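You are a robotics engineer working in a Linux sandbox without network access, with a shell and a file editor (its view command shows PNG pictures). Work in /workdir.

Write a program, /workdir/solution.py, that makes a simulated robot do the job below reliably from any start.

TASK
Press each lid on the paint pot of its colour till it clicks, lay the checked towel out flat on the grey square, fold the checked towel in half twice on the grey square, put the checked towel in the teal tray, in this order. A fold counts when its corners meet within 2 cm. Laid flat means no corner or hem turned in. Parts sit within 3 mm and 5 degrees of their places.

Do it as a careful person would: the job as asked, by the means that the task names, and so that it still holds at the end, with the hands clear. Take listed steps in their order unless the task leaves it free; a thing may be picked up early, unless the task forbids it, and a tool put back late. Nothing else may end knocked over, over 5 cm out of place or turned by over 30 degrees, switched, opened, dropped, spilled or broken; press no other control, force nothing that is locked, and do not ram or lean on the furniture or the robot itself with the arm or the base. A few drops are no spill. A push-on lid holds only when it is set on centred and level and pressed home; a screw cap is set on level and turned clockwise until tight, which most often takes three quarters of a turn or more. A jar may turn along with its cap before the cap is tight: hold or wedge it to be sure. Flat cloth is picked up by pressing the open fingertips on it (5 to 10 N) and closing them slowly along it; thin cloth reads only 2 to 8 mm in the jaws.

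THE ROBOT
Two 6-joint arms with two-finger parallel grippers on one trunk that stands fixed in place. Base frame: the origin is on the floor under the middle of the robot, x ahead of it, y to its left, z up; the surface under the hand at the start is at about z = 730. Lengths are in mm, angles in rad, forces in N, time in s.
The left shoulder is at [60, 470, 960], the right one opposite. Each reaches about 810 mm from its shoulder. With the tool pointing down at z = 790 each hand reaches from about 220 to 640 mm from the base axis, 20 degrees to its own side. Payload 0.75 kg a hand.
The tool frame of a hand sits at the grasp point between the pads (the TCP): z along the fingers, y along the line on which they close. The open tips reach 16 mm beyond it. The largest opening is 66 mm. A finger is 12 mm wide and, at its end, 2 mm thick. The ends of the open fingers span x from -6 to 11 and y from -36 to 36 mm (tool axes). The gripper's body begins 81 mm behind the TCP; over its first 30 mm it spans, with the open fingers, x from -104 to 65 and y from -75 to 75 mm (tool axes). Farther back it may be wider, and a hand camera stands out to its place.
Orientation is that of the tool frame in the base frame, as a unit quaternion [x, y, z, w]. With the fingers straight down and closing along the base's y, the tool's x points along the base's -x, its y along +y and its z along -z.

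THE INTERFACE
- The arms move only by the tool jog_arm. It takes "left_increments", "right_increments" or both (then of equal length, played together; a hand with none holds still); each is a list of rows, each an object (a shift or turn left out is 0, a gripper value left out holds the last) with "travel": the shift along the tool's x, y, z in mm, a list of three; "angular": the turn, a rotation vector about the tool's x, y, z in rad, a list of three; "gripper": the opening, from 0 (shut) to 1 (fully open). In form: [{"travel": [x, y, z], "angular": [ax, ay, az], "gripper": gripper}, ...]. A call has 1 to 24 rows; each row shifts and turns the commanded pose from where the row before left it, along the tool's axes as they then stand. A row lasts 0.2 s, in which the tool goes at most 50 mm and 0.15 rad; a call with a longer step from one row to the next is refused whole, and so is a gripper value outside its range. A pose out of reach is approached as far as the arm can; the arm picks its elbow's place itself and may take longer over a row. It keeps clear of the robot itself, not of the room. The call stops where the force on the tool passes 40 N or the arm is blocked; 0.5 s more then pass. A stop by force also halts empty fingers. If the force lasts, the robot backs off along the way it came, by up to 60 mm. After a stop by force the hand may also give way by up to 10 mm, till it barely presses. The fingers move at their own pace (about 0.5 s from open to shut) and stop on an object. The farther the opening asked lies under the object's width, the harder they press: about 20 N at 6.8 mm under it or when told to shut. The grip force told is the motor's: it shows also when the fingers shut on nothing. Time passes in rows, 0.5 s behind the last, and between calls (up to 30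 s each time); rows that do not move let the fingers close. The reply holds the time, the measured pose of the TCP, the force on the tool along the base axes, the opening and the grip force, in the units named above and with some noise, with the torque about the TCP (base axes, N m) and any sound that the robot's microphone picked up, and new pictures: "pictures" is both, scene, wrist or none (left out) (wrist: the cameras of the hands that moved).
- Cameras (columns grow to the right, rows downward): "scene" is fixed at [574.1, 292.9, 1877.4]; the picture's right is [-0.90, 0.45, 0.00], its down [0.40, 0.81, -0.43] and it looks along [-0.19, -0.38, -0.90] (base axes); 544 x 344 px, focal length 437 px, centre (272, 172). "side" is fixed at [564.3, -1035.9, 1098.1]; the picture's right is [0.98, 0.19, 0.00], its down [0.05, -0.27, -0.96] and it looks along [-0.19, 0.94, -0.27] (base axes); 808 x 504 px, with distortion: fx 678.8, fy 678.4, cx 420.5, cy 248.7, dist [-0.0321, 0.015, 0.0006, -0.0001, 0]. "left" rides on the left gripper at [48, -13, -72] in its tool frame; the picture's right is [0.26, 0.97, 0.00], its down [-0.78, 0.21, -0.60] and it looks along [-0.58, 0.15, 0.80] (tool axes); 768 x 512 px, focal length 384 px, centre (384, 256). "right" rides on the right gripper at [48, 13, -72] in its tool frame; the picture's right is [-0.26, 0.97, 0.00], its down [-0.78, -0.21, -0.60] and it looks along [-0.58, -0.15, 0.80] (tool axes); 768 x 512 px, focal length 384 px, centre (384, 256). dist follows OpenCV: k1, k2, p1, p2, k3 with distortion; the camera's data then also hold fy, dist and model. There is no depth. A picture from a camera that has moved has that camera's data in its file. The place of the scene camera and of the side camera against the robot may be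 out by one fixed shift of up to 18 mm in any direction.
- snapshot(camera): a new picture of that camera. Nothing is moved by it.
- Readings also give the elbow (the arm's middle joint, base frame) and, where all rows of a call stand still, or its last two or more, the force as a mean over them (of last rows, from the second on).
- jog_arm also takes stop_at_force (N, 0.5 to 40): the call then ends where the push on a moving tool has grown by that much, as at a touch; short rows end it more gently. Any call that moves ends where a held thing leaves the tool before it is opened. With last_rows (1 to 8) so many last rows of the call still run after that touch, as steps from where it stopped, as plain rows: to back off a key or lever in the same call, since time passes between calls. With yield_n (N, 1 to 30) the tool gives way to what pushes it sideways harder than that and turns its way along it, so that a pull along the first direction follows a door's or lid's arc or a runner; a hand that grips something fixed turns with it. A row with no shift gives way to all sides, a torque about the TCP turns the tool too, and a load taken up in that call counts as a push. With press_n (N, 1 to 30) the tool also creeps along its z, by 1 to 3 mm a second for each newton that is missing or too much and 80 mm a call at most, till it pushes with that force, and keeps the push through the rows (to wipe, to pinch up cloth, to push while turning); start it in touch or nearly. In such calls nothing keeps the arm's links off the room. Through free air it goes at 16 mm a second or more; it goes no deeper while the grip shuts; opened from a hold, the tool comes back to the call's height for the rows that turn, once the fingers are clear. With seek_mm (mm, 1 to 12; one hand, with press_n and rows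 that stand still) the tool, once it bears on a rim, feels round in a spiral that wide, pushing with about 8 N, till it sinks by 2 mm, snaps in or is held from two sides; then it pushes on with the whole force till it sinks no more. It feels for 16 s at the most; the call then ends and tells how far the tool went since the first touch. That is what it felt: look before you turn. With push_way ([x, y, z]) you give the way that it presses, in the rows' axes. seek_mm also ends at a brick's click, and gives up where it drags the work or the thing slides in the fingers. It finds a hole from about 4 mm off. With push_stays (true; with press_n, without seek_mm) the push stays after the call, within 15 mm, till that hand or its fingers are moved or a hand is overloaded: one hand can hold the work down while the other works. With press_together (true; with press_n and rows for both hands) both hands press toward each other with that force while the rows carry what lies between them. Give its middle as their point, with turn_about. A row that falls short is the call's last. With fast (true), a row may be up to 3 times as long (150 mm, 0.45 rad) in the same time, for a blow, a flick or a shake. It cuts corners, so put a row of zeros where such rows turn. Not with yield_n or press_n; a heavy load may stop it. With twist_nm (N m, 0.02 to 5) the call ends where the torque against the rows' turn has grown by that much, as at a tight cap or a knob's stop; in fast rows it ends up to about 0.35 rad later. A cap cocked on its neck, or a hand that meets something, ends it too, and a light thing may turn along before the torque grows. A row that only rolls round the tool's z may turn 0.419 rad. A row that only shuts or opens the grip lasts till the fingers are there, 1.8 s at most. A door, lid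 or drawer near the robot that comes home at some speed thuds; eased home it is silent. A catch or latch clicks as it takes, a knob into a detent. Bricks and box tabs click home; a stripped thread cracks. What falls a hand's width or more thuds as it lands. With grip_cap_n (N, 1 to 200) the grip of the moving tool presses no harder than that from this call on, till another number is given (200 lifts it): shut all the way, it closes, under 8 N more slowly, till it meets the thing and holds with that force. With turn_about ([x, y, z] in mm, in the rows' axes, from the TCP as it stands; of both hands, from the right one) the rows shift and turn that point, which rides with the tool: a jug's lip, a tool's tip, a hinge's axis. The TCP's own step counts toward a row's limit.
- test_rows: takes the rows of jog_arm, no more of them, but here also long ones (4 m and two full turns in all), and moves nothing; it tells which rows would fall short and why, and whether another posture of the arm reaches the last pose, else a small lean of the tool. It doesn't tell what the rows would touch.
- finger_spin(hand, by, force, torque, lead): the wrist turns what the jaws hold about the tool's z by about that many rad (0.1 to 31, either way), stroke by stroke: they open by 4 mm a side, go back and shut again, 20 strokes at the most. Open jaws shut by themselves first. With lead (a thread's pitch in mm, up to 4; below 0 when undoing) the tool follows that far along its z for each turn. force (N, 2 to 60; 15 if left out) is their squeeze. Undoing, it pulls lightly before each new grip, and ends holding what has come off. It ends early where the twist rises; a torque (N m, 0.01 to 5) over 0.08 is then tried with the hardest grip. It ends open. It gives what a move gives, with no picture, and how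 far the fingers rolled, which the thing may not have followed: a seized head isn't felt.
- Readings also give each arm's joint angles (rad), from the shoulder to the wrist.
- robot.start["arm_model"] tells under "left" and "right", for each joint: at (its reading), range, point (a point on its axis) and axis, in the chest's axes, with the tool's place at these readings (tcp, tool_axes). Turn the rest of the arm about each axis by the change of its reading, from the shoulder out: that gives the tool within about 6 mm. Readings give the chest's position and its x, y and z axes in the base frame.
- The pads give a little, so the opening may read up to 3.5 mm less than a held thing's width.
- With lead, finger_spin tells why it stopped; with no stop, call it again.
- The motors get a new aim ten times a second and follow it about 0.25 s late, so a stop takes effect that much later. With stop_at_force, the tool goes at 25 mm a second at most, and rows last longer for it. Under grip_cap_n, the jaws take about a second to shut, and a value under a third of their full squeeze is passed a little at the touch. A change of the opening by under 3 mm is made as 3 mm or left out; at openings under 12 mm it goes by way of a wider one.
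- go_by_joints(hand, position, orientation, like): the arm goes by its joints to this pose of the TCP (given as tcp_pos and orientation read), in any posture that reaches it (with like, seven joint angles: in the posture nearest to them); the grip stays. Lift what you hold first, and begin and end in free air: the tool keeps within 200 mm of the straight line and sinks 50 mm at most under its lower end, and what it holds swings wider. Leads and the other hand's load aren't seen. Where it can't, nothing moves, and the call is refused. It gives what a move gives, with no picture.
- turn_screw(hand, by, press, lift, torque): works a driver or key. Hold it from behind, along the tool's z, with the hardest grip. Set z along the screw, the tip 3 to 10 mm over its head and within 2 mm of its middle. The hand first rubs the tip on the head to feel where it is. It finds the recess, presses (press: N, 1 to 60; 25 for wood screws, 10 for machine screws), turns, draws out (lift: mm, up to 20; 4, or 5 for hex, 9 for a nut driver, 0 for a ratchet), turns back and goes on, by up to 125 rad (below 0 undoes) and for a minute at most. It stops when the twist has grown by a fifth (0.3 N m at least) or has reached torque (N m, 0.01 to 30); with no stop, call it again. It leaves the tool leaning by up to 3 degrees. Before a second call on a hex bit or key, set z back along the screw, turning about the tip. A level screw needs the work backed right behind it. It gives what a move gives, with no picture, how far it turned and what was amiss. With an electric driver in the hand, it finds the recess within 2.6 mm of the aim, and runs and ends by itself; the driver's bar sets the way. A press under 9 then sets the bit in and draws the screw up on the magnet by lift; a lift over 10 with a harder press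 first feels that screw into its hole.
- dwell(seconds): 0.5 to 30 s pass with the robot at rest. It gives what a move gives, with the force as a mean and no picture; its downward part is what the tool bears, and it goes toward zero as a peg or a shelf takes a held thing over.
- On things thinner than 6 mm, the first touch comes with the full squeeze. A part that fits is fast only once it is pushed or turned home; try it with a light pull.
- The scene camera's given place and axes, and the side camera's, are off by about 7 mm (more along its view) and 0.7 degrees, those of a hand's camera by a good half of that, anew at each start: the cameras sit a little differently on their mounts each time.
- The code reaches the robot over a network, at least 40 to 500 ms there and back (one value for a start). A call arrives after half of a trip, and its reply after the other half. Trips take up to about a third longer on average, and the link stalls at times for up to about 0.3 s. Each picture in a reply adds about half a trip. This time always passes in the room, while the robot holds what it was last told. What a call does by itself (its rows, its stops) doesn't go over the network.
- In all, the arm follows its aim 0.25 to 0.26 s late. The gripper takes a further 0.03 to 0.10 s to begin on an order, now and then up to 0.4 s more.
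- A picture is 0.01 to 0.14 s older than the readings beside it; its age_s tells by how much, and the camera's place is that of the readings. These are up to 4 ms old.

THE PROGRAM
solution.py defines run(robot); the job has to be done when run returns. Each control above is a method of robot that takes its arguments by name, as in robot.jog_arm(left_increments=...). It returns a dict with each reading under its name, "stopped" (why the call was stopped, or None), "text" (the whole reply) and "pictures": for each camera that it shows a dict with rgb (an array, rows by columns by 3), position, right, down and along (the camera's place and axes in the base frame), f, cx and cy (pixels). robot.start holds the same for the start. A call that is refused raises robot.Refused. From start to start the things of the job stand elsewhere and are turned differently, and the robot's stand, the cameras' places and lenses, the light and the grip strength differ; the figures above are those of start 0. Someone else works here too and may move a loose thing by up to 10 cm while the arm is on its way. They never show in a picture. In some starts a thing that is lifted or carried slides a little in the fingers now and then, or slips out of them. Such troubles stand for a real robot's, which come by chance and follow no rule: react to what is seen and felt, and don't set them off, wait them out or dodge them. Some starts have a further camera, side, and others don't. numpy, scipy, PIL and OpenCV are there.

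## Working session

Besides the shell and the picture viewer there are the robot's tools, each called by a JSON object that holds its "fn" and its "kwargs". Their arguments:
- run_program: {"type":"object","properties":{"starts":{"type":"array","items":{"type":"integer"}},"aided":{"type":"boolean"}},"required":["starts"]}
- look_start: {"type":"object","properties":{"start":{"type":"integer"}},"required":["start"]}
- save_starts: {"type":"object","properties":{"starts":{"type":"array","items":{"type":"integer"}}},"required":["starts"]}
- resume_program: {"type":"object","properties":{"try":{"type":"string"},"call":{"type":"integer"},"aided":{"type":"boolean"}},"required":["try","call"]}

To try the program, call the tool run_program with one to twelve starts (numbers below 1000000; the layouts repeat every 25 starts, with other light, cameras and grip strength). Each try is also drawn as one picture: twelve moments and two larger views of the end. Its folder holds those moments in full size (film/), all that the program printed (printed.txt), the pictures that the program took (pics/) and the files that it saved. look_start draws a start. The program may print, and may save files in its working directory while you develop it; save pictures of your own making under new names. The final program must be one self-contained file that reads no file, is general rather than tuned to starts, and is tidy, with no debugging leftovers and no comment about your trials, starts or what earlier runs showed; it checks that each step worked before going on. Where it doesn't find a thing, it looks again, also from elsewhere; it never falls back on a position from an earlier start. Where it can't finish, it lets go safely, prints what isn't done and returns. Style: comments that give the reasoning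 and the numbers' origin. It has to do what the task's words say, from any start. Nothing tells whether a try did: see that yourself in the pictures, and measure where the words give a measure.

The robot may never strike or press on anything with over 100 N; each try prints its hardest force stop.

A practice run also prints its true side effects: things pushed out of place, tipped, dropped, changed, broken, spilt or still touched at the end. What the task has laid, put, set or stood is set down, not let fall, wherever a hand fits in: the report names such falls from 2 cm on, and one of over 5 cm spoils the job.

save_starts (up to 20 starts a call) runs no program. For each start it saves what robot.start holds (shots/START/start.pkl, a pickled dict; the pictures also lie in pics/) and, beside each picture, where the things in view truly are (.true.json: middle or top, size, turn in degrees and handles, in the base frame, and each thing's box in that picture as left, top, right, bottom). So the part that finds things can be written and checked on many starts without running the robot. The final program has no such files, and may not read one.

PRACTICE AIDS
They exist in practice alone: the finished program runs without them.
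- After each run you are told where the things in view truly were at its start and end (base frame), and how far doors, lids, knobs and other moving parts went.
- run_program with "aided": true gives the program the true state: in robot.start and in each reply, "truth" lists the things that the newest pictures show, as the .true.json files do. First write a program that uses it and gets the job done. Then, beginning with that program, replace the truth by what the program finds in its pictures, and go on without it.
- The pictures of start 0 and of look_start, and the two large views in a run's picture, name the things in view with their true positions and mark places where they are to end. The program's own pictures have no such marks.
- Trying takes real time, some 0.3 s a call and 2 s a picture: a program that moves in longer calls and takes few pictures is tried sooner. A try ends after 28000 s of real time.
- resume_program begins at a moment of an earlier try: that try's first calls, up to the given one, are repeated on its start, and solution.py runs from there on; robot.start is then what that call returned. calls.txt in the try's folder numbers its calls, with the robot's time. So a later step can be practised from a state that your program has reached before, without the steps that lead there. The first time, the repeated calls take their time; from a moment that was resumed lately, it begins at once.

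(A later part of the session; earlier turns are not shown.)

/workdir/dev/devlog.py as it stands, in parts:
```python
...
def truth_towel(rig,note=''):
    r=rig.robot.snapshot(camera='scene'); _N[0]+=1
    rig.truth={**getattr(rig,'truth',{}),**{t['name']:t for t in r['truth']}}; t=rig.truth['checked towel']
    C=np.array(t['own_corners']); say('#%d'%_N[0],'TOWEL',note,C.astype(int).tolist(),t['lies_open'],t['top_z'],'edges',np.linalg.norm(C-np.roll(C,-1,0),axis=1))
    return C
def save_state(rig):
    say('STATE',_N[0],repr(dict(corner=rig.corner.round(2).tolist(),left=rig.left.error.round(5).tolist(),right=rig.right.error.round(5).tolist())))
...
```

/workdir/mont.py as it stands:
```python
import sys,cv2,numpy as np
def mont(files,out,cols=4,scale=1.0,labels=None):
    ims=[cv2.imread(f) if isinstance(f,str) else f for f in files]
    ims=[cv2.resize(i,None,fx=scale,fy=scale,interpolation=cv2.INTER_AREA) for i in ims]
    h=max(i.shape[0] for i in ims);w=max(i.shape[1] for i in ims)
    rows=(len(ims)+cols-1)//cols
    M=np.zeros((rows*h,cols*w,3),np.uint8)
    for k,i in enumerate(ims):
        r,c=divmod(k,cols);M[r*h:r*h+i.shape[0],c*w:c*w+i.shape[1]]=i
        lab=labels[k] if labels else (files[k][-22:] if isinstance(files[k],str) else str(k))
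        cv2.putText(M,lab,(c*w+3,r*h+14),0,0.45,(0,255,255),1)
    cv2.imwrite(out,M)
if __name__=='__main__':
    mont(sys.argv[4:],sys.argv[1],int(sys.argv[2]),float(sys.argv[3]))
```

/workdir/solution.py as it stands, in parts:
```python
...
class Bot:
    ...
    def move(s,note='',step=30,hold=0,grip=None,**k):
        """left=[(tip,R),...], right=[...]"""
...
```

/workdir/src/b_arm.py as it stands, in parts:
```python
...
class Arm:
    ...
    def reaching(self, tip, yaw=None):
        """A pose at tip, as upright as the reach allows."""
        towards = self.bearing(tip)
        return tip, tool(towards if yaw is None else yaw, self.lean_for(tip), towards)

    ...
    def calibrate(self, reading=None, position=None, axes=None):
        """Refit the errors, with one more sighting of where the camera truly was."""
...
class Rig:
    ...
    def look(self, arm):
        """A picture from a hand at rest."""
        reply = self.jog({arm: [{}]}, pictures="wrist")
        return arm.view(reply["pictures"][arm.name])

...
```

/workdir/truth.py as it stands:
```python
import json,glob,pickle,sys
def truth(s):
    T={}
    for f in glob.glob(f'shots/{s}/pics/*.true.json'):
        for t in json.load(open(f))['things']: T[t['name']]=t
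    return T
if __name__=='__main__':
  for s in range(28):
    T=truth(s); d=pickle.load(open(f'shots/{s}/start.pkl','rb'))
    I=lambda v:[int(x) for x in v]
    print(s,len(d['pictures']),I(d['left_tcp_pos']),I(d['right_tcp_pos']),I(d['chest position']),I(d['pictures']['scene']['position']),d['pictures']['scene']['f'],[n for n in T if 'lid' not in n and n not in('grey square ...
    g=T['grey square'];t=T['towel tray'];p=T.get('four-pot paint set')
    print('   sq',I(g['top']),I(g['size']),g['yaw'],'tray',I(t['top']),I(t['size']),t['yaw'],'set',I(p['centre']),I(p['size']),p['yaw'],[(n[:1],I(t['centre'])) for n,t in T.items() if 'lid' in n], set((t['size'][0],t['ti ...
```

```bash
cd /workdir; cat src/b_arm.py
```

```text
# ---------------------------------------------------------------- the arms

JOINTS = [0, 1, 3, 4, 5, 6]  # the third of the seven readings belongs to no joint
# How far off the calibration's unknowns are likely to be: six joint zeros, the
# hand camera's turn and shift on its mount, and the shift of the whole arm.
SPREAD = np.r_[np.radians([1.5, 0.5, 0.6, 3, 2.5, 3]), np.radians([0.4] * 3), [4.0] * 3, 15, 15, 1.5]


class Arm:
    """One arm's kinematics, and the errors that lie between its readings and the truth."""

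    def __init__(self, name, start):
        model = start["arm_model"][name]
        chest = np.array(start["chest position"], float)
        self.name = name
        self.axis = np.array([unit(model["axis"][j]) for j in JOINTS])
        self.point = np.array([model["point"][j] for j in JOINTS]) + chest
        self.zero = np.array([model["at"][j] for j in JOINTS])
        self.range = np.array([model["range"][j] for j in JOINTS])
        self.tcp = np.array(model["tcp"]) + chest
        self.axes = Rotation.from_matrix(model["tool_axes"]).as_matrix()
        self.shoulder = self.point[1]
        self.error = np.zeros(len(SPREAD))
        self.sightings = []
        self.update(start)

    def update(self, reply):
        self.read_tcp = np.array(reply[self.name + "_tcp_pos"], float)
        self.read_axes = Rotation.from_quat(reply[self.name + "_orientation"]).as_matrix()
        self.joints = np.array(reply[self.name + "_joint angles"], float)[JOINTS]
        self.width = reply[self.name + "_gripper_width"]
        self.squeeze = reply[self.name + "_grip_force"]
        self.force = np.array(reply[self.name + "_ft_force"], float)

    def forward(self, joints):
        """The TCP, the tool's axes and the Jacobian at these joint angles."""
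        spin, shift, axes, points = np.eye(3), np.zeros(3), [], []
        steps = turn(self.axis * (joints - self.zero)[:, None])
        for axis, point, step in zip(self.axis, self.point, steps):
            axes.append(spin @ axis)
            points.append(spin @ point + shift)
            shift = shift + spin @ (point - step @ point)
            spin = spin @ step
        tcp = spin @ self.tcp + shift
        return tcp, spin @ self.axes, np.vstack([np.cross(axes, tcp - np.array(points)).T, np.transpose(axes)])

    def inverse(self, tcp, axes):
        """Joint angles for a pose, elbow up, or None where it is out of reach."""
        way = tcp - 200 * axes[:, 2] - self.shoulder  # the wrist lies 200 mm behind the TCP
        waist = np.arctan2(way[1], way[0])
        roll = np.radians(wrap(bearing(axes[:2, 1]) - 90 - np.degrees(waist)))
        joints = vec(waist * self.axis[0, 2], 0.4, 1.7, 0, 1.0, roll * -self.axis[0, 2])
        weight = np.repeat([1.0, 200.0], 3)
        for _ in range(40):
            here, here_axes, jacobian = self.forward(joints)
            miss = np.r_[tcp - here, rotvec(axes @ here_axes.T)] * weight
            if norm(miss) < 0.02:
                inside = np.all((joints > self.range[:, 0]) & (joints < self.range[:, 1]))
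                return joints if inside else None
            jacobian = jacobian * weight[:, None]
            step = np.linalg.solve(jacobian.T @ jacobian + 4 * np.eye(6), jacobian.T @ miss)
            joints = joints + step * min(1.0, 0.4 / np.abs(step).max())
        return None

    def correction(self, joints, error=None):
        """The turn and shift that take a read pose to the true one at these joint angles."""
        error = self.error if error is None else error
        tcp, axes, _ = self.forward(joints)
        true_tcp, true_axes, _ = self.forward(joints + error[:6])
        spin = true_axes @ axes.T
        return spin, true_tcp + error[12:] - spin @ tcp

    def pose(self):
        spin, shift = self.correction(self.joints)
        axes = spin @ self.read_axes
        return spin @ self.read_tcp + shift + TIP * axes[:, 2], axes

    @property
    def tip(self):
        return self.pose()[0]

    def as_read(self, tip, axes):
        """What TCP and axes will read when the hand truly has this pose."""
        tcp = tip - TIP * axes[:, 2]
        joints = self.inverse(tcp - self.error[12:], axes)
        spin, shift = self.correction(self.joints if joints is None else joints - self.error[:6])
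        return spin.T @ (tcp - shift), spin.T @ axes

    def lean_for(self, tip, towards=None):
        """The least lean with which the arm reaches tip.

        The links are 606 mm long together; short of 580 the elbow keeps enough bend to be steered.
        """
        towards = self.bearing(tip) if towards is None else towards
        stretch = [norm(tip - (200 + TIP) * tool(towards, lean)[:, 2] - self.shoulder) for lean in range(71)]
        return next((lean for lean, s in enumerate(stretch) if s < 580), int(np.argmin(stretch)))

    def bearing(self, point):
        return bearing(np.asarray(point)[:2] - self.shoulder[:2])

    def reaching(self, tip, yaw=None):
        """A pose at tip, as upright as the reach allows."""
        towards = self.bearing(tip)
        return tip, tool(towards if yaw is None else yaw, self.lean_for(tip), towards)

    def camera(self, reading, error=None):
        """The hand camera's true position and axes, from the readings that came with a picture."""
        error = self.error if error is None else error
        joints, hand_axes, position, axes = reading
        spin, shift = self.correction(joints, error)
        return (spin @ (position + hand_axes @ error[9:12]) + shift,
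                spin @ turn(hand_axes @ error[6:9]) @ axes)

    def view(self, picture):
        """A hand camera's picture with its true pose, and the fingers masked out."""
        view = View(picture)
        view.reading = (self.joints, self.read_axes, view.position, view.axes)
        view.position, view.axes = self.camera(view.reading)
        view.tip, view.hand_axes = self.pose()
        hidden = np.zeros(view.free.shape, np.uint8)
        for side in (-1, 1):
            # A finger's hull from its tip back to the camera's level: x, y beyond the inner face, z.
            hull = [(x, side * (self.width / 2 + y), z - TIP)
                    for z, xs, ys in FINGER for x in xs for y in ys]
            local = (view.tip + np.array(hull) @ view.hand_axes.T - view.position) @ view.axes
            edges = np.concatenate([local + (other - local) * t for other in local for t in np.linspace(0, 1, 9)])
            edges = edges[edges[:, 2] > 4]
            outline = edges[:, :2] / edges[:, 2:] * view.f + view.centre
            cv2.fillConvexPoly(hidden, cv2.convexHull(outline.astype(np.int32)), 1)
        view.free = hidden == 0
        return view

    def calibrate(self, reading=None, position=None, axes=None):
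        """Refit the errors, with one more sighting of where the camera truly was."""
        if reading is not None:
            self.sightings.append((reading, position, axes))

        def misses(scaled):
            out = [scaled]
            for reading, position, axes in self.sightings:
                model_position, model_axes = self.camera(reading, scaled * SPREAD)
                # The grid gives the camera to about 0.5 mm and 0.1 degrees.
                out += [(model_position - position) / 0.5, np.degrees(rotvec(model_axes @ axes.T)) / 0.1]
            return np.concatenate(out)

        self.error = least_squares(misses, self.error / SPREAD, loss="soft_l1", f_scale=3.0).x * SPREAD


# The fingers widen from the tips to their roots: tool z, then the spans in x and y.
FINGER = [(17.5, (-7.5, 9), (-1.5, 4)), (-45, (-34, 36), (-1.5, 24)), (-80, (-34, 36), (-1.5, 40))]


class Rig:
    """Both arms, moved by their true poses."""

    def __init__(self, robot):
        self.robot = robot
        self.left, self.right = Arm("left", robot.start), Arm("right", robot.start)
        self.corner = None  # the grey square's near right corner

    def jog(self, rows, **options):
        """Play rows, given for each arm, in calls of at most 24."""
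        count = max(len(r) for r in rows.values())
        for first in range(0, count, 24):
            reply = self.robot.jog_arm(
                **{arm.name + "_increments": r[first:first + 24] for arm, r in rows.items()}, **options)
            self.left.update(reply)
            self.right.update(reply)
            trace(self, rows, reply, options)
            if reply["stopped"]:
                break
        return reply

    def move(self, paths, step=45.0, width=None, rest=0, **options):
        """Take each arm through its poses, starting from where it is read to be.

        The arms pass their n-th poses together; step is the most that a row of 0.2 s goes.
        """
        paths = {arm: [arm.as_read(*pose) for pose in (path if isinstance(path, list) else [path])]
                 for arm, path in paths.items()}
        here = {arm: (arm.read_tcp, arm.read_axes) for arm in paths}
        rows = {arm: [] for arm in paths}
        for leg in range(max(len(path) for path in paths.values())):
            goal = {arm: path[min(leg, len(path) - 1)] for arm, path in paths.items()}
            change = {arm: (goal[arm][0] - here[arm][0], self.swing(arm, here[arm], goal[arm])) for arm in paths}
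            count = int(max(np.ceil(max(norm(shift) / step, norm(spin) / 0.14, 0.5))
                            for shift, spin in change.values()))
            for arm, (shift, spin) in change.items():
                for k in range(count):
                    axes = here[arm][1] @ turn(spin * k / count)
                    rows[arm].append({"travel": (axes.T @ shift / count).tolist(),
                                      "angular": (spin / count).tolist()})
            here = goal
        for arm_rows in rows.values():
            arm_rows += [{} for _ in range(rest)]
            if width is not None:
                arm_rows[0]["gripper"] = width / OPEN
        return self.jog(rows, **options)

    @staticmethod
    def swing(arm, start, end):
        """The turn between two poses in tool axes, the long way round if the wrist's stop is in the short one."""
        spin = rotvec(start[1].T @ end[1])
        if norm(spin) > 1.2:
            rolls = [wrap(bearing(axes[:2, 1]) - 90 - arm.bearing(tcp)) for tcp, axes in (start, end)]
            needed = rolls[1] - rolls[0] + arm.bearing(end[0]) - arm.bearing(start[0])
            if abs(needed + np.degrees(spin[2])) > 180:
                spin = spin * (1 - 2 * np.pi / norm(spin))
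        return spin

    def settle(self, poses, within=2.0, degrees=1.0, tries=5, **options):
        """Joint friction leaves a hand some mm short: ask for the rest until it is there."""
        for attempt in range(tries + 1):
            off = {}
            for arm, (tip, axes) in poses.items():
                here, here_axes = arm.pose()
                if norm(tip - here) > within or np.degrees(norm(rotvec(axes @ here_axes.T))) > degrees:
                    off[arm] = (tip, axes)
            if not off or attempt == tries:
                return not off
            self.move(off, step=20.0, **options)

    def grip(self, arms, *widths, **options):
        return self.jog({arm: [{"gripper": w / OPEN} for w in widths] for arm in arms}, **options)

    def look(self, arm):
        """A picture from a hand at rest."""
        reply = self.jog({arm: [{}]}, pictures="wrist")
        return arm.view(reply["pictures"][arm.name])

    def overview(self):
        return View(self.robot.snapshot(camera="scene")["pictures"]["scene"])
```

```bash
cd /workdir; cat src/c_square.py; cat dev/devlog.py; cat lib.py; cat tmp/t4.py
```

```text
# ---------------------------------------------------------------- the grey square and calibration

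def white_of(pixels):
    """The colour of white under this light: the mean of the brighter, nearly grey pixels."""
    pixels = pixels.reshape(-1, 3)
    level = pixels.mean(1)
    greyish = (np.ptp(pixels, axis=1) < 0.22 * level) & (pixels.max(1) < 252)
    if greyish.sum() < 50:
        return np.full(3, 200.0)
    pixels, level = pixels[greyish], level[greyish]
    return pixels[level >= np.percentile(level, 70)].mean(0)


def rim_score(image, seen):
    """For each cell, how well the square's rim fits with its near right corner there.

    The square is blue-grey and the counter around it half as bright again.
    The image has cells of 2 mm.
    """
    level = np.log(cv2.GaussianBlur(image, (0, 0), 0.8).mean(2) + 5)
    colour = np.log(cv2.GaussianBlur(image / white_of(image[seen]), (0, 0), 1.5) + 0.02)
    blue, green = colour[..., 2] - colour[..., 0], colour[..., 1] - colour[..., 0]
    grey = seen & (blue > 0.06) & (blue < 0.45) & (green < 0.25)
    size = (SQUARE / 2).astype(int)
    score = np.zeros(level.shape)
    for axis, inward in ((0, 1), (1, 1), (1, -1)):  # the far rim lies in the wall's shadow
        inner, outer = (np.roll(level, -k * inward, axis) for k in (3, -3))
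        rim = np.roll(grey, -3 * inward, axis) & np.roll(seen, 3 * inward, axis) & (outer - inner > 0.25)
        length = size[1 - axis]
        total = ndimage.uniform_filter1d(rim.astype(float), length, 1 - axis, mode="constant",
                                         origin=-(length // 2)) * length
        score += total if inward > 0 else ndimage.shift(total, (0, -size[1]), order=0)
    return cv2.GaussianBlur(score, (0, 0), 1.5)


def find_square(view):
    """The square's near right corner in a picture of the whole counter, or None."""
    low = vec(50, -500)
    score = rim_score(*view.from_above(low, (900, 900), 2.0))
    best = np.unravel_index(np.argmax(score), score.shape)
    return low + 2.0 * np.array(best) if score[best] > 80 else None


def grid_points(view, corner):
    """Points on the square's faint grid lines, and the lines' directions, in pixels."""
    pixels = view.pixels()
    rays = view.rays(pixels)
    place = view.on_plane(pixels, TABLE) - corner
    usable = view.free & np.all((place > 0) & (place < SQUARE), 2)
    usable &= rays[..., 2] < -0.35 * np.linalg.norm(rays, axis=2)  # too flat a view blurs the lines
    smooth = cv2.GaussianBlur(view.rgb.astype(np.float32), (0, 0), 2) + 3
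    blue, level = np.log(smooth[..., 2] / smooth[..., 0]), np.log(smooth.mean(2))
    if usable.sum() < 5000:
        return np.zeros((0, 2)), np.zeros((0, 2))
    sample = usable & (blue >= np.percentile(blue[usable], 70))  # the towel is never the bluer of the two
    usable &= (abs(blue - np.median(blue[sample])) < 0.09) & (abs(level - np.median(level[sample])) < 0.4)
    usable = cv2.erode(cv2.morphologyEx(usable.astype(np.uint8), cv2.MORPH_CLOSE, np.ones((5, 5))),
                       np.ones((11, 11))) > 0
    if usable.sum() < 3000:
        return np.zeros((0, 2)), np.zeros((0, 2))

    # A bright line is a crest: curved down across itself, with no slope at its middle.
    light = cv2.GaussianBlur(np.log(view.rgb.astype(np.float32).mean(2) + 5), (0, 0), 1.3)
    du, dv = (cv2.Sobel(light, -1, *order) / 8 for order in ((1, 0), (0, 1)))
    uu, uv, vv = (cv2.Sobel(d, -1, *order) / 8 for d, order in ((du, (1, 0)), (du, (0, 1)), (dv, (0, 1))))
    crest = np.maximum(np.hypot((uu - vv) / 2, uv) - (uu + vv) / 2, 0)
    angle = 0.5 * np.arctan2(cv2.GaussianBlur(-uv * crest, (0, 0), 2.5),
                             cv2.GaussianBlur((vv - uu) / 2 * crest, (0, 0), 2.5))
    nu, nv = np.cos(angle), np.sin(angle)
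    bend = -(uu * nu * nu + 2 * uv * nu * nv + vv * nv * nv)
    offset = (du * nu + dv * nv) / np.maximum(bend, 1e-9)
    on_line = usable & (bend > 3.7 * np.median(abs(uu[usable]))) & (abs(offset) < 0.6)  # 2.5 times the grain
    _, labels, stats, _ = cv2.connectedComponentsWithStats(on_line.astype(np.uint8))
    on_line &= (stats[:, 2:4].max(1) >= 10)[labels]
    normal = np.column_stack([nu[on_line], nv[on_line]])
    points = pixels[on_line] + offset[on_line, None] * normal
    every = max(1, len(points) // 1500)
    return points[::every], (normal[:, ::-1] * (-1, 1))[::every]


def grid_pose(view, corner, search):
    """The camera's pose as the grid shows it, or None; with search, from a guess that is degrees off.

    The grid repeats, so the position is the one nearest to the view's own.
    """
    points, along = grid_points(view, corner)
    if len(points) < 300:
        return None

    def spread(rays, spin):  # where rays meet the table, per mm of the camera's height
        rays = rays @ turn(spin).T
        return rays[:, :2] / -rays[:, 2:]

    rays, still = view.rays(points), np.zeros(3)
    height = view.position[2] - TABLE
    way = spread(view.rays(points + along), still) - spread(rays, still)
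    which = np.arange(len(points)), (abs(way[:, 0]) > abs(way[:, 1])).astype(int)  # the coordinate a line fixes
    if min(np.bincount(which[1], minlength=2)) < 80:
        return None
    pixel = height * np.linalg.norm(spread(view.rays(points + along[:, ::-1] * (1, -1)), still)
                                    - spread(rays, still), axis=1)
    guess = np.r_[still, height, view.position[:2] - corner - GRID_START]
    if search:
        # The right turn and height make the lines periodic, wherever they lie.
        best, heights, fixed = 0.0, height + np.arange(-16, 17, max(2.0, 0.02 * height)), which[1][::4]
        angles = np.radians(np.arange(-10.5, 11, 1.5))
        for spin in np.stack(np.meshgrid(angles, angles, angles), -1).reshape(-1, 3):
            lines = spread(rays[::4], spin)[np.arange(len(fixed)), fixed]
            waves = np.exp((2j * np.pi / GRID * np.outer(heights, lines)).astype(np.complex64))
            sums = np.column_stack([waves[:, fixed == k].sum(1) for k in (0, 1)])
            strength = abs(sums).sum(1)
            if strength.max() > best:
                best, k = strength.max(), strength.argmax()
                guess = np.r_[spin, heights[k], -np.angle(sums[k]) * GRID / (2 * np.pi)]

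    def misses(x):
        return wrap((spread(rays, x[:3]) * x[3] + x[4:])[which], GRID) / pixel

    for tolerance in (4.0, 1.5, 0.6):
        guess = least_squares(misses, guess, loss="cauchy", f_scale=tolerance, x_scale=[0.01] * 3 + [1] * 3).x
    if np.mean(abs(misses(guess)) < 1) < 0.75:
        return None
    xy = view.position[:2] + wrap(guess[4:] + corner + GRID_START - view.position[:2], GRID)
    return at(xy, TABLE + guess[3]), turn(guess[:3]) @ view.axes


def count_squares(view, corner):
    """How many mm of whole grid squares a view's position is out by, told by the square's rim; or None."""
    low = corner - 160
    score = rim_score(*view.from_above(low, corner + SQUARE + 160, 2.0))
    steps = [vec(i, j) * GRID for i in range(-2, 3) for j in range(-2, 3)]
    scores = [score[tuple(((corner + s - low) / 2).round().astype(int))] for s in steps]
    second, best = np.argsort(scores)[-2:]
    return steps[best] if scores[best] > scores[second] + 12 else None


def calibrate(rig):
    """Find the square, then both arms' errors from their cameras' views of its grid.

    The poses differ in stretch, height, lean and roll, so that each joint's error shows by itself.
    """
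    rig.corner = find_square(View(rig.robot.start["pictures"]["scene"]))
    if rig.corner is None:
        rig.move({rig.left: rig.left.reaching(vec(300, 470, 1050))})
        rig.corner = find_square(rig.overview())
    if rig.corner is None:
        rig.corner = find_square(rig.look(rig.left))
    if rig.corner is None:
        raise Unfinished("the grey square is not to be seen")
    tours = {  # from the square's corner: x, y, height; then yaw and extra lean
        rig.left: [(110, 200, 250, -90, 0), (220, 140, 70, -40, 15), (300, 300, 80, -130, 0),
                   (110, 250, 70, 20, 0), (150, 400, 260, -20, -20)],
        rig.right: [(90, -60, 230, 80, 0), (120, 50, 110, 10, 0), (230, 20, 140, 140, 0),
                    (110, -170, 280, 75, 20), (200, -160, 190, 95, 0)]}
    for arm, tour in tours.items():
        for x, y, height, yaw, lean in tour + tour[:3]:
            if len(arm.sightings) == len(tour):
                break
            tip = at(rig.corner + (x, y), TABLE + height)
            rig.move({arm: (tip, tool(yaw, arm.lean_for(tip) + lean, arm.bearing(tip)))}, width=OPEN)
            view = rig.look(arm)
            found = grid_pose(view, rig.corner, search=len(arm.sightings) < 3)
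            if found is None:
                continue
            if not arm.sightings:
                view.position, view.axes = found
                slip = count_squares(view, rig.corner)
                if slip is None:
                    continue
                found = view.position - at(slip, 0), view.axes
                if arm is rig.left:  # this arm tells better than the scene camera where the square is
                    moved = (arm.camera(view.reading)[0] - found[0])[:2]
                    rig.corner, found = rig.corner + moved, (found[0] + at(moved, 0), found[1])
            arm.calibrate(view.reading, *found)
            say('cal', arm.name, rig.corner, np.degrees(arm.error[:9]), arm.error[9:], 'pred', view.position - found[0], np.degrees(rotvec(view.axes @ found[1].T)))
        if len(arm.sightings) < 3:
            raise Unfinished("the %s hand's camera does not make out the square's grid" % arm.name)


import pickle, time, sys
np.set_printoptions(precision=1,suppress=True,linewidth=220)
_f=open('log.txt','w'); LOG=[]; _N=[0]; _T=[time.time()]
def say(*a): print(*a,file=_f,flush=True)
def trace(rig,rows,reply,options):
    _N[0]+=1; fr=sys._getframe(2); names=[]
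    while fr and len(names)<3:
        if fr.f_code.co_name not in('jog','move','<module>'): names.append(fr.f_code.co_name)
        if fr.f_code.co_name=='run': break
        fr=fr.f_back
    for arm in rows:
        tip,R=arm.pose()
        say('#%d'%_N[0],'/'.join(names[::-1]),arm.name[0],'t=%.0f/%.0f'%(reply['time_s'],time.time()-_T[0]),tip,'roll %.1f lean %.0f'%(np.degrees(np.arcsin(R[2,1])),np.degrees(np.arccos(min(1,-R[2,2])))),'F',arm.force.round().astype(int),'w',arm.width,arm.squeeze,(reply['stopped'] or '')[:90],*[l[:170] for l in reply['text'].split('\n') if ('sound' in l or 'short' in l or 'click' in l or 'thud' in l)])
    if reply.get('truth'): rig.truth={t['name']:t for t in reply['truth']} if not hasattr(rig,'truth') else {**rig.truth,**{t['name']:t for t in reply['truth']}}
_view=Arm.view; _V=[0]
def view(self,picture):
    v=_view(self,picture); _V[0]+=1
    with open('v%03d_%s.pkl'%(_N[0],self.name),'wb') as f:
        pickle.dump(dict(jpg=None,position=v.position,axes=v.axes,tip=v.tip,hand_axes=v.hand_axes,width=self.width,reading=v.reading,read_position=picture['position'],free=np.packbits(v.free),corner=_RIG[0].corner,truth=getattr(_RIG[0],'truth',None),png=cv2.imencode('.png',v.rgb[...,::-1])[1]),f)
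    return v
Arm.view=view
_RIG=[None]; _init=Rig.__init__; _ov=Rig.overview
def init(self,robot):
    _init(self,robot); _RIG[0]=self
    if robot.start.get('truth'): self.truth={t['name']:t for t in robot.start['truth']}
Rig.__init__=init
def truth_towel(rig,note=''):
    r=rig.robot.snapshot(camera='scene'); _N[0]+=1
    rig.truth={**getattr(rig,'truth',{}),**{t['name']:t for t in r['truth']}}; t=rig.truth['checked towel']
    C=np.array(t['own_corners']); say('#%d'%_N[0],'TOWEL',note,C.astype(int).tolist(),t['lies_open'],t['top_z'],'edges',np.linalg.norm(C-np.roll(C,-1,0),axis=1))
    return C
def save_state(rig):
    say('STATE',_N[0],repr(dict(corner=rig.corner.round(2).tolist(),left=rig.left.error.round(5).tolist(),right=rig.right.error.round(5).tolist())))
def load_state(rig,s):
    rig.corner=np.array(s['corner']);rig.left.error=np.array(s['left']);rig.right.error=np.array(s['right'])
import glob,pickle,os,numpy as np,cv2
for _p in sorted(glob.glob('/workdir/src/*.py')): exec(compile(open(_p).read(),_p,'exec'))
np.set_printoptions(precision=1,suppress=True,linewidth=220)
say=print
def trace(*a): pass
from mont import mont
from truth import truth
def start(s): return pickle.load(open(f'/workdir/shots/{s}/start.pkl','rb'))
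def loadview(f):
    d=pickle.load(open(f,'rb'));rgb=cv2.imdecode(d['png'],1)[...,::-1].copy()
    v=View(dict(rgb=rgb,f=383.7,cx=384,cy=256,position=d['position'],right=d['axes'][:,0],down=d['axes'][:,1],along=d['axes'][:,2]))
    v.free=np.unpackbits(d['free']).reshape(rgb.shape[:2])>0
    for k in('tip','hand_axes','width','reading','corner','truth'): setattr(v,k,d[k])
    return v
from lib import *
import time
ims=[]
for s in range(28):
    d=start(s);T=truth(s);c=np.array(T['grey square']['top'][:2])-SQUARE/2
    v=View(d['pictures']['scene']);low=vec(50,-500);sc=rim_score(*v.from_above(low,(900,900),2.0))
    f=find_square(v);print(s,None if f is None else f-c,int(sc.max()),d['pictures']['left']['f'],end=' | ')
    if s<6:
      for h in('left','right'):
        a=Arm(h,d);v=a.view(d['pictures'][h]);im=v.rgb[...,::-1].copy();im[~v.free,2]+=70;ims.append(im)
        q=a.inverse(a.read_tcp,a.read_axes)
        assert abs(q-a.joints).max()<0.01,(q,a.joints)
mont(ims,'tmp/a.png',4,0.5)
a=Arm('left',d);b=Arm('right',d)
for arm in(a,b):
  for yaw in(-150,-60,60,150):
    t=time.time();q=arm.inverse(vec(350,arm.shoulder[1]*0.6,800),tool(yaw));print(yaw,None if q is None else np.degrees(q),'%.3f'%(time.time()-t))
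```

```bash
cd /workdir; sed -i 's/assert abs(q-a.joints).max()<0.01,(q,a.joints)/print("ik",None if q is None else round(abs(q-a.joints).max(),3),end=" ")/' tmp/t4.py; time python3 -c "exec(open('tmp/t4.py').read())"
```

```text
0 [4. 3.] 391 383.7 | ik 0.011 ik 0.01 1 [ 4. -3.] 439 383.7 | ik 0.011 ik 0.008 2 [  0. -11.] 487 383.7 | ik 0.013 ik 0.006 3 [-12. -21.] 568 383.7 | ik 0.012 ik 0.017 4 [-8. 19.] 450 383.7 | ik 0.103 ik 0.012 5 [-14.  13.] 348 383.7 | ik 0.018 ik 0.014 6 [-22.  -1.] 566 383.7 | 7 [4. 1.] 400 383.7 | 8 [-24.  -5.] 602 383.7 | 9 [0. 1.] 482 383.7 | 10 [-16.   3.] 529 383.7 | 11 [ 0. -7.] 441 383.7 | 12 [-4.  1.] 465 383.7 | 13 [6. 9.] 390 383.7 | 14 [14.  3.] 476 383.7 | 15 [ 8. -5.] 486 383.7 | 16 [ 8. -7.] 501 383.7 | 17 [12.  3.] 454 383.7 | 18 [  0. -13.] 344 383.7 | 19 [-10. -27.] 394 383.7 | 20 [ 0. 13.] 363 383.7 | 21 [-30.   9.] 527 383.7 | 22 [  8. -19.] 320 383.7 | 23 [-16. -11.] 456 383.7 | 24 [18. -7.] 409 383.7 | 25 [-6.  3.] 377 383.7 | 26 [ -2. -13.] 522 383.7 | 27 [ 8. 15.] 374 383.7 | -150 [  33.3   17.9  121.4   -1.1   40.3 -115.9] 0.001
-60 [ 33.1  18.4 120.6  -0.5  41.7 -26.5] 0.001
60 [ 32.5  18.  121.2   1.2  40.7  91.6] 0.001
150 None 0.001
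-150 None 0.000
-60 [ 32.5  18.  121.2   1.1  40.7  91.7] 0.000
60 [ 33.1  18.4 120.6  -0.5  41.7 -26.5] 0.000
150 [  33.3   17.9  121.4   -1.    40.4 -115.9] 0.000
real	0m3.253s
user	0m3.179s
sys	0m0.321s
```

View /workdir/tmp/a.png

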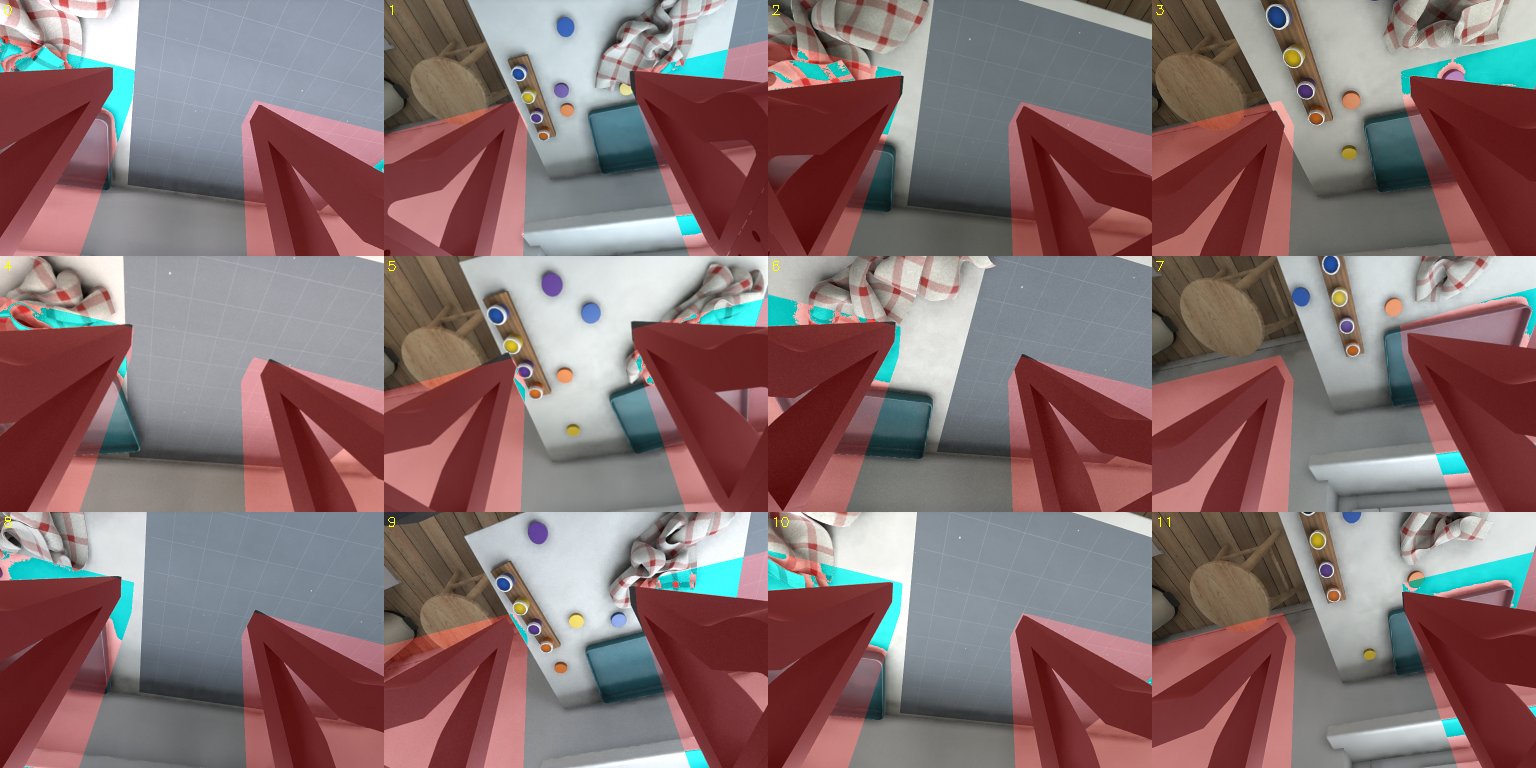

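```bash
cd /workdir; cat > mk.py <<'E'
import sys,glob
parts=[open(p).read() for p in sorted(glob.glob('/workdir/src/*.py'))]
parts+= [open('/workdir/dev/devlog.py').read()]+[open(p).read() for p in sys.argv[1:]]
s='\n'.join(parts); compile(s,'s','exec'); open('/workdir/solution.py','w').write(s)
E
cat > dev/e6.py <<'E'
def run(robot):
    rig=Rig(robot)
    calibrate(rig)
    save_state(rig)
    a=rig.right
    c=rig.corner
    for tip,yaw in ((vec(330,-330,1000),0),(vec(430,-400,930),-20),(vec(480,-330,900),-70),(vec(400,-380,850),60)):
        rig.move({a:a.reaching(tip,yaw)})
        rig.look(a)
    truth_towel(rig)
E
python3 mk.py dev/e6.py; cat dev/e5.py | head -120
```

```text
def run(robot):
    b=Bot(robot)
    cx,cy,_=thing(robot.start,'grey square')['top']
    for x,y,z,yaw,tilt in [(-200,-50,1080,0,0),(-200,-50,900,0,0),(-200,-50,780,0,0),(-200,100,780,0,0),(-200,100,780,-90,0),(-200,100,780,60,0),(0,100,780,0,0),(0,100,780,-90,0),(50,-50,780,-30,0),(50,-50,780,-30,25),(-50,-200,780,-50,20),(-150,-150,900,-60,0),(-100,0,1000,-30,0),(-100,0,1000,-30,-20),(-100,0,1050,-30,20),(-50,0,780,-30,0)]:
        b.move('cal',left=([cx+x,cy+y,z],ori(yaw,tilt)),step=45,hold=1,pictures='wrist')
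    b.move('down',step=5,stop_at_force=6,left=([cx-50,cy,710],None),pictures='wrist')
    b.jog('press',left_increments=[{}]*5,press_n=7,pictures='wrist')
    b.move('up',left=([cx-50,cy,780],None),pictures='wrist')
    b.move('away',left=([cx-150,cy+250,1000],ori(0)),step=45)
    for x,y,z,yaw,tilt in [(330,-400,1050,0,0),(330,-400,900,0,0),(400,-430,830,0,0),(400,-430,830,60,0),(400,-430,830,-60,0),(520,-430,830,0,0),(520,-430,830,0,25),(300,-430,830,0,0),(350,-200,950,45,0)]:
        b.move('cal',right=([x,y+cy-195,z],ori(yaw,tilt)),step=45,hold=1,pictures='wrist')
    for x,y,z in [(-180,-250,950),(-180,-250,780),(-50,-220,780),(-100,-150,850)]:
        b.move('cal',right=W('right',[cx+x,cy+y,z]),step=45,hold=1,pictures='wrist')
    dump()
```

{"fn": "run_program", "kwargs": {"starts": [0,3,7,23], "aided": true}}

```text
start 0: the program ran to its end; ended at 63 s after 29 calls; force stops 0; side effects: none; picture: runs/008_start0/film.png
truly, at the start (base frame, mm): four-pot paint set middle [411.0, -517.0, 750.0], turned -90.0 degrees; blue paint lid middle [272.0, -402.0, 735.0], turned -98.0 degrees; yellow paint lid middle [425.0, -298.0, 735.0], turned 15.0 degrees; purple paint lid middle [397.0, -446.0, 735.0], turned -85.0 degrees; orange paint lid middle [451.0, -447.0, 735.0], turned 83.0 degrees; checked towel middle [320.0, -221.0, 747.0], its own corners [[232.0, -80.0, 749.0], [248.0, -161.0, 731.0], [428.0, -328.0, 731.0], [377.0, -182.0, 746.0]], 28% lying open; grey square top [430.0, 195.0, 730.0], turned -90.0 degrees; towel tray top [572.0, -260.0, 734.0], turned -90.0 degrees; teal tray middle [572.0, -260.0, 742.0], turned -90.0 degrees
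truly, at the end (base frame, mm): four-pot paint set middle [411.0, -517.0, 750.0], turned -90.0 degrees; blue paint lid middle [272.0, -402.0, 735.0], turned -98.0 degrees; yellow paint lid middle [425.0, -298.0, 735.0], turned 15.0 degrees; purple paint lid middle [397.0, -446.0, 735.0], turned -85.0 degrees; orange paint lid middle [451.0, -447.0, 735.0], turned 83.0 degrees; checked towel middle [320.0, -221.0, 747.0], its own corners [[232.0, -80.0, 749.0], [248.0, -161.0, 731.0], [428.0, -328.0, 731.0], [377.0, -182.0, 746.0]], 28% lying open; grey square top [430.0, 195.0, 730.0], turned -90.0 degrees; towel tray top [572.0, -260.0, 734.0], turned -90.0 degrees; teal tray middle [572.0, -260.0, 742.0], turned -90.0 degrees; yellow t-shirt middle [397.0, 599.0, 782.0], its own corners (two of the hem, then the upper outer ends) [[494.0, 630.0, 779.0], [491.0, 566.0, 785.0], [425.0, 544.0, 780.0], [418.0, 655.0, 780.0]], the middle of its top edge [496.0, 600.0, 777.0], 27% lying open; folded yellow t-shirt middle [415.0, 593.0, 760.0], turned -89.0 degrees; folded yellow t-shirt middle [410.0, 597.0, 740.0], turned -91.0 degrees

start 3: the program ran to its end; ended at 59 s after 29 calls; force stops 0; side effects: none; picture: runs/008_start3/film.png
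truly, at the start (base frame, mm): four-pot paint set middle [448.0, -371.0, 750.0], turned -88.0 degrees; blue paint lid middle [410.0, -449.0, 735.0], turned -44.0 degrees; yellow paint lid middle [282.0, -402.0, 735.0], turned 35.0 degrees; purple paint lid middle [263.0, -271.0, 735.0], turned -177.0 degrees; orange paint lid middle [469.0, -273.0, 735.0], turned -80.0 degrees; checked towel middle [346.0, -118.0, 747.0], its own corners [[270.0, 24.0, 749.0], [266.0, -66.0, 731.0], [480.0, -183.0, 731.0], [465.0, -134.0, 733.0]], 24% lying open; grey square top [480.0, 295.0, 730.0], turned -90.0 degrees; towel tray top [622.0, -160.0, 734.0], turned -90.0 degrees; teal tray middle [622.0, -160.0, 742.0], turned -90.0 degrees
truly, at the end (base frame, mm): four-pot paint set middle [448.0, -371.0, 750.0], turned -88.0 degrees; blue paint lid middle [410.0, -449.0, 735.0], turned -44.0 degrees; yellow paint lid middle [282.0, -402.0, 735.0], turned 35.0 degrees; purple paint lid middle [263.0, -271.0, 735.0], turned -177.0 degrees; orange paint lid middle [469.0, -273.0, 735.0], turned -80.0 degrees; checked towel middle [346.0, -118.0, 747.0], its own corners [[270.0, 24.0, 749.0], [266.0, -66.0, 731.0], [480.0, -183.0, 731.0], [465.0, -134.0, 733.0]], 24% lying open; grey square top [480.0, 295.0, 730.0], turned -90.0 degrees; towel tray top [622.0, -160.0, 734.0], turned -90.0 degrees; teal tray middle [622.0, -160.0, 742.0], turned -90.0 degrees; yellow t-shirt middle [447.0, 699.0, 782.0], its own corners (two of the hem, then the upper outer ends) [[544.0, 730.0, 779.0], [541.0, 666.0, 785.0], [475.0, 644.0, 780.0], [468.0, 755.0, 780.0]], the middle of its top edge [546.0, 700.0, 777.0], 27% lying open; folded yellow t-shirt middle [465.0, 693.0, 760.0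], turned -89.0 degrees; folded yellow t-shirt middle [460.0, 697.0, 740.0], turned -91.0 degrees

start 7: the program ran to its end; ended at 69 s after 35 calls; force stops 0; side effects: none; picture: runs/008_start7/film.png
truly, at the start (base frame, mm): four-pot paint set middle [353.0, -509.0, 750.0], turned 84.0 degrees; blue paint lid middle [451.0, -340.0, 735.0], turned -171.0 degrees; yellow paint lid middle [591.0, -421.0, 735.0], turned -179.0 degrees; purple paint lid middle [278.0, -368.0, 735.0], turned -104.0 degrees; orange paint lid middle [537.0, -446.0, 735.0], turned -166.0 degrees; checked towel middle [414.0, -204.0, 753.0], its own corners [[381.0, -91.0, 735.0], [340.0, -146.0, 731.0], [488.0, -338.0, 746.0], [411.0, -164.0, 755.0]], 21% lying open; grey square top [480.0, 195.0, 730.0], turned -90.0 degrees; towel tray top [604.0, -170.0, 734.0], turned -86.0 degrees; teal tray middle [604.0, -170.0, 742.0], turned -86.0 degrees
truly, at the end (base frame, mm): four-pot paint set middle [353.0, -509.0, 750.0], turned 84.0 degrees; blue paint lid middle [451.0, -340.0, 735.0], turned -171.0 degrees; yellow paint lid middle [591.0, -421.0, 735.0], turned -179.0 degrees; purple paint lid middle [278.0, -368.0, 735.0], turned -104.0 degrees; orange paint lid middle [537.0, -446.0, 735.0], turned -166.0 degrees; checked towel middle [414.0, -204.0, 753.0], its own corners [[381.0, -91.0, 735.0], [340.0, -146.0, 731.0], [488.0, -338.0, 746.0], [411.0, -164.0, 755.0]], 21% lying open; grey square top [480.0, 195.0, 730.0], turned -90.0 degrees; towel tray top [604.0, -170.0, 734.0], turned -86.0 degrees; teal tray middle [604.0, -170.0, 742.0], turned -86.0 degrees; yellow t-shirt middle [447.0, 599.0, 782.0], its own corners (two of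 the hem, then the upper outer ends) [[544.0, 630.0, 779.0], [541.0, 565.0, 785.0], [475.0, 543.0, 780.0], [469.0, 655.0, 780.0]], the middle of its top edge [546.0, 600.0, 777.0], 27% lying open; folded yellow t-shirt middle [465.0, 593.0, 760.0], turned -89.0 degrees; folded yellow t-shirt middle [460.0, 597.0, 740.0], turned -91.0 degrees

start 23: the program ran to its end; ended at 62 s after 29 calls; force stops 0; side effects: none; picture: runs/008_start23/film.png
truly, at the start (base frame, mm): four-pot paint set middle [387.0, -367.0, 750.0], turned -105.0 degrees; blue paint lid middle [331.0, -265.0, 735.0], turned -172.0 degrees; yellow paint lid middle [540.0, -304.0, 735.0], turned 102.0 degrees; purple paint lid middle [342.0, -174.0, 735.0], turned 37.0 degrees; orange paint lid middle [596.0, -364.0, 735.0], turned 131.0 degrees; checked towel middle [367.0, -84.0, 749.0], its own corners [[272.0, 28.0, 731.0], [284.0, -21.0, 731.0], [474.0, -173.0, 731.0], [376.0, -51.0, 770.0]], 24% lying open; grey square top [530.0, 345.0, 730.0], turned -90.0 degrees; towel tray top [624.0, -70.0, 734.0], turned -79.0 degrees; teal tray middle [624.0, -70.0, 742.0], turned -79.0 degrees
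truly, at the end (base frame, mm): four-pot paint set middle [387.0, -367.0, 750.0], turned -105.0 degrees; blue paint lid middle [331.0, -265.0, 735.0], turned -172.0 degrees; yellow paint lid middle [540.0, -304.0, 735.0], turned 102.0 degrees; purple paint lid middle [342.0, -174.0, 735.0], turned 37.0 degrees; orange paint lid middle [596.0, -364.0, 735.0], turned 131.0 degrees; checked towel middle [367.0, -84.0, 749.0], its own corners [[272.0, 28.0, 731.0], [284.0, -21.0, 731.0], [474.0, -173.0, 731.0], [376.0, -51.0, 770.0]], 24% lying open; grey square top [530.0, 345.0, 730.0], turned -90.0 degrees; towel tray top [624.0, -70.0, 734.0], turned -79.0 degrees; yellow t-shirt middle [497.0, 749.0, 782.0], its own corners (two of the hem, then the upper outer ends) [[594.0, 780.0, 779.0], [591.0, 715.0, 785.0], [525.0, 693.0, 780.0], [519.0, 805.0, 780.0]], the middle of its top edge [596.0, 750.0, 777.0], 27% lying open; folded yellow t-shirt middle [515.0, 743.0, 760.0], turned -89.0 degrees; teal tray middle [624.0, -70.0, 742.0], turned -79.0 degrees; folded yellow t-shirt middle [510.0, 747.0, 740.0], turned -91.0 degrees
```

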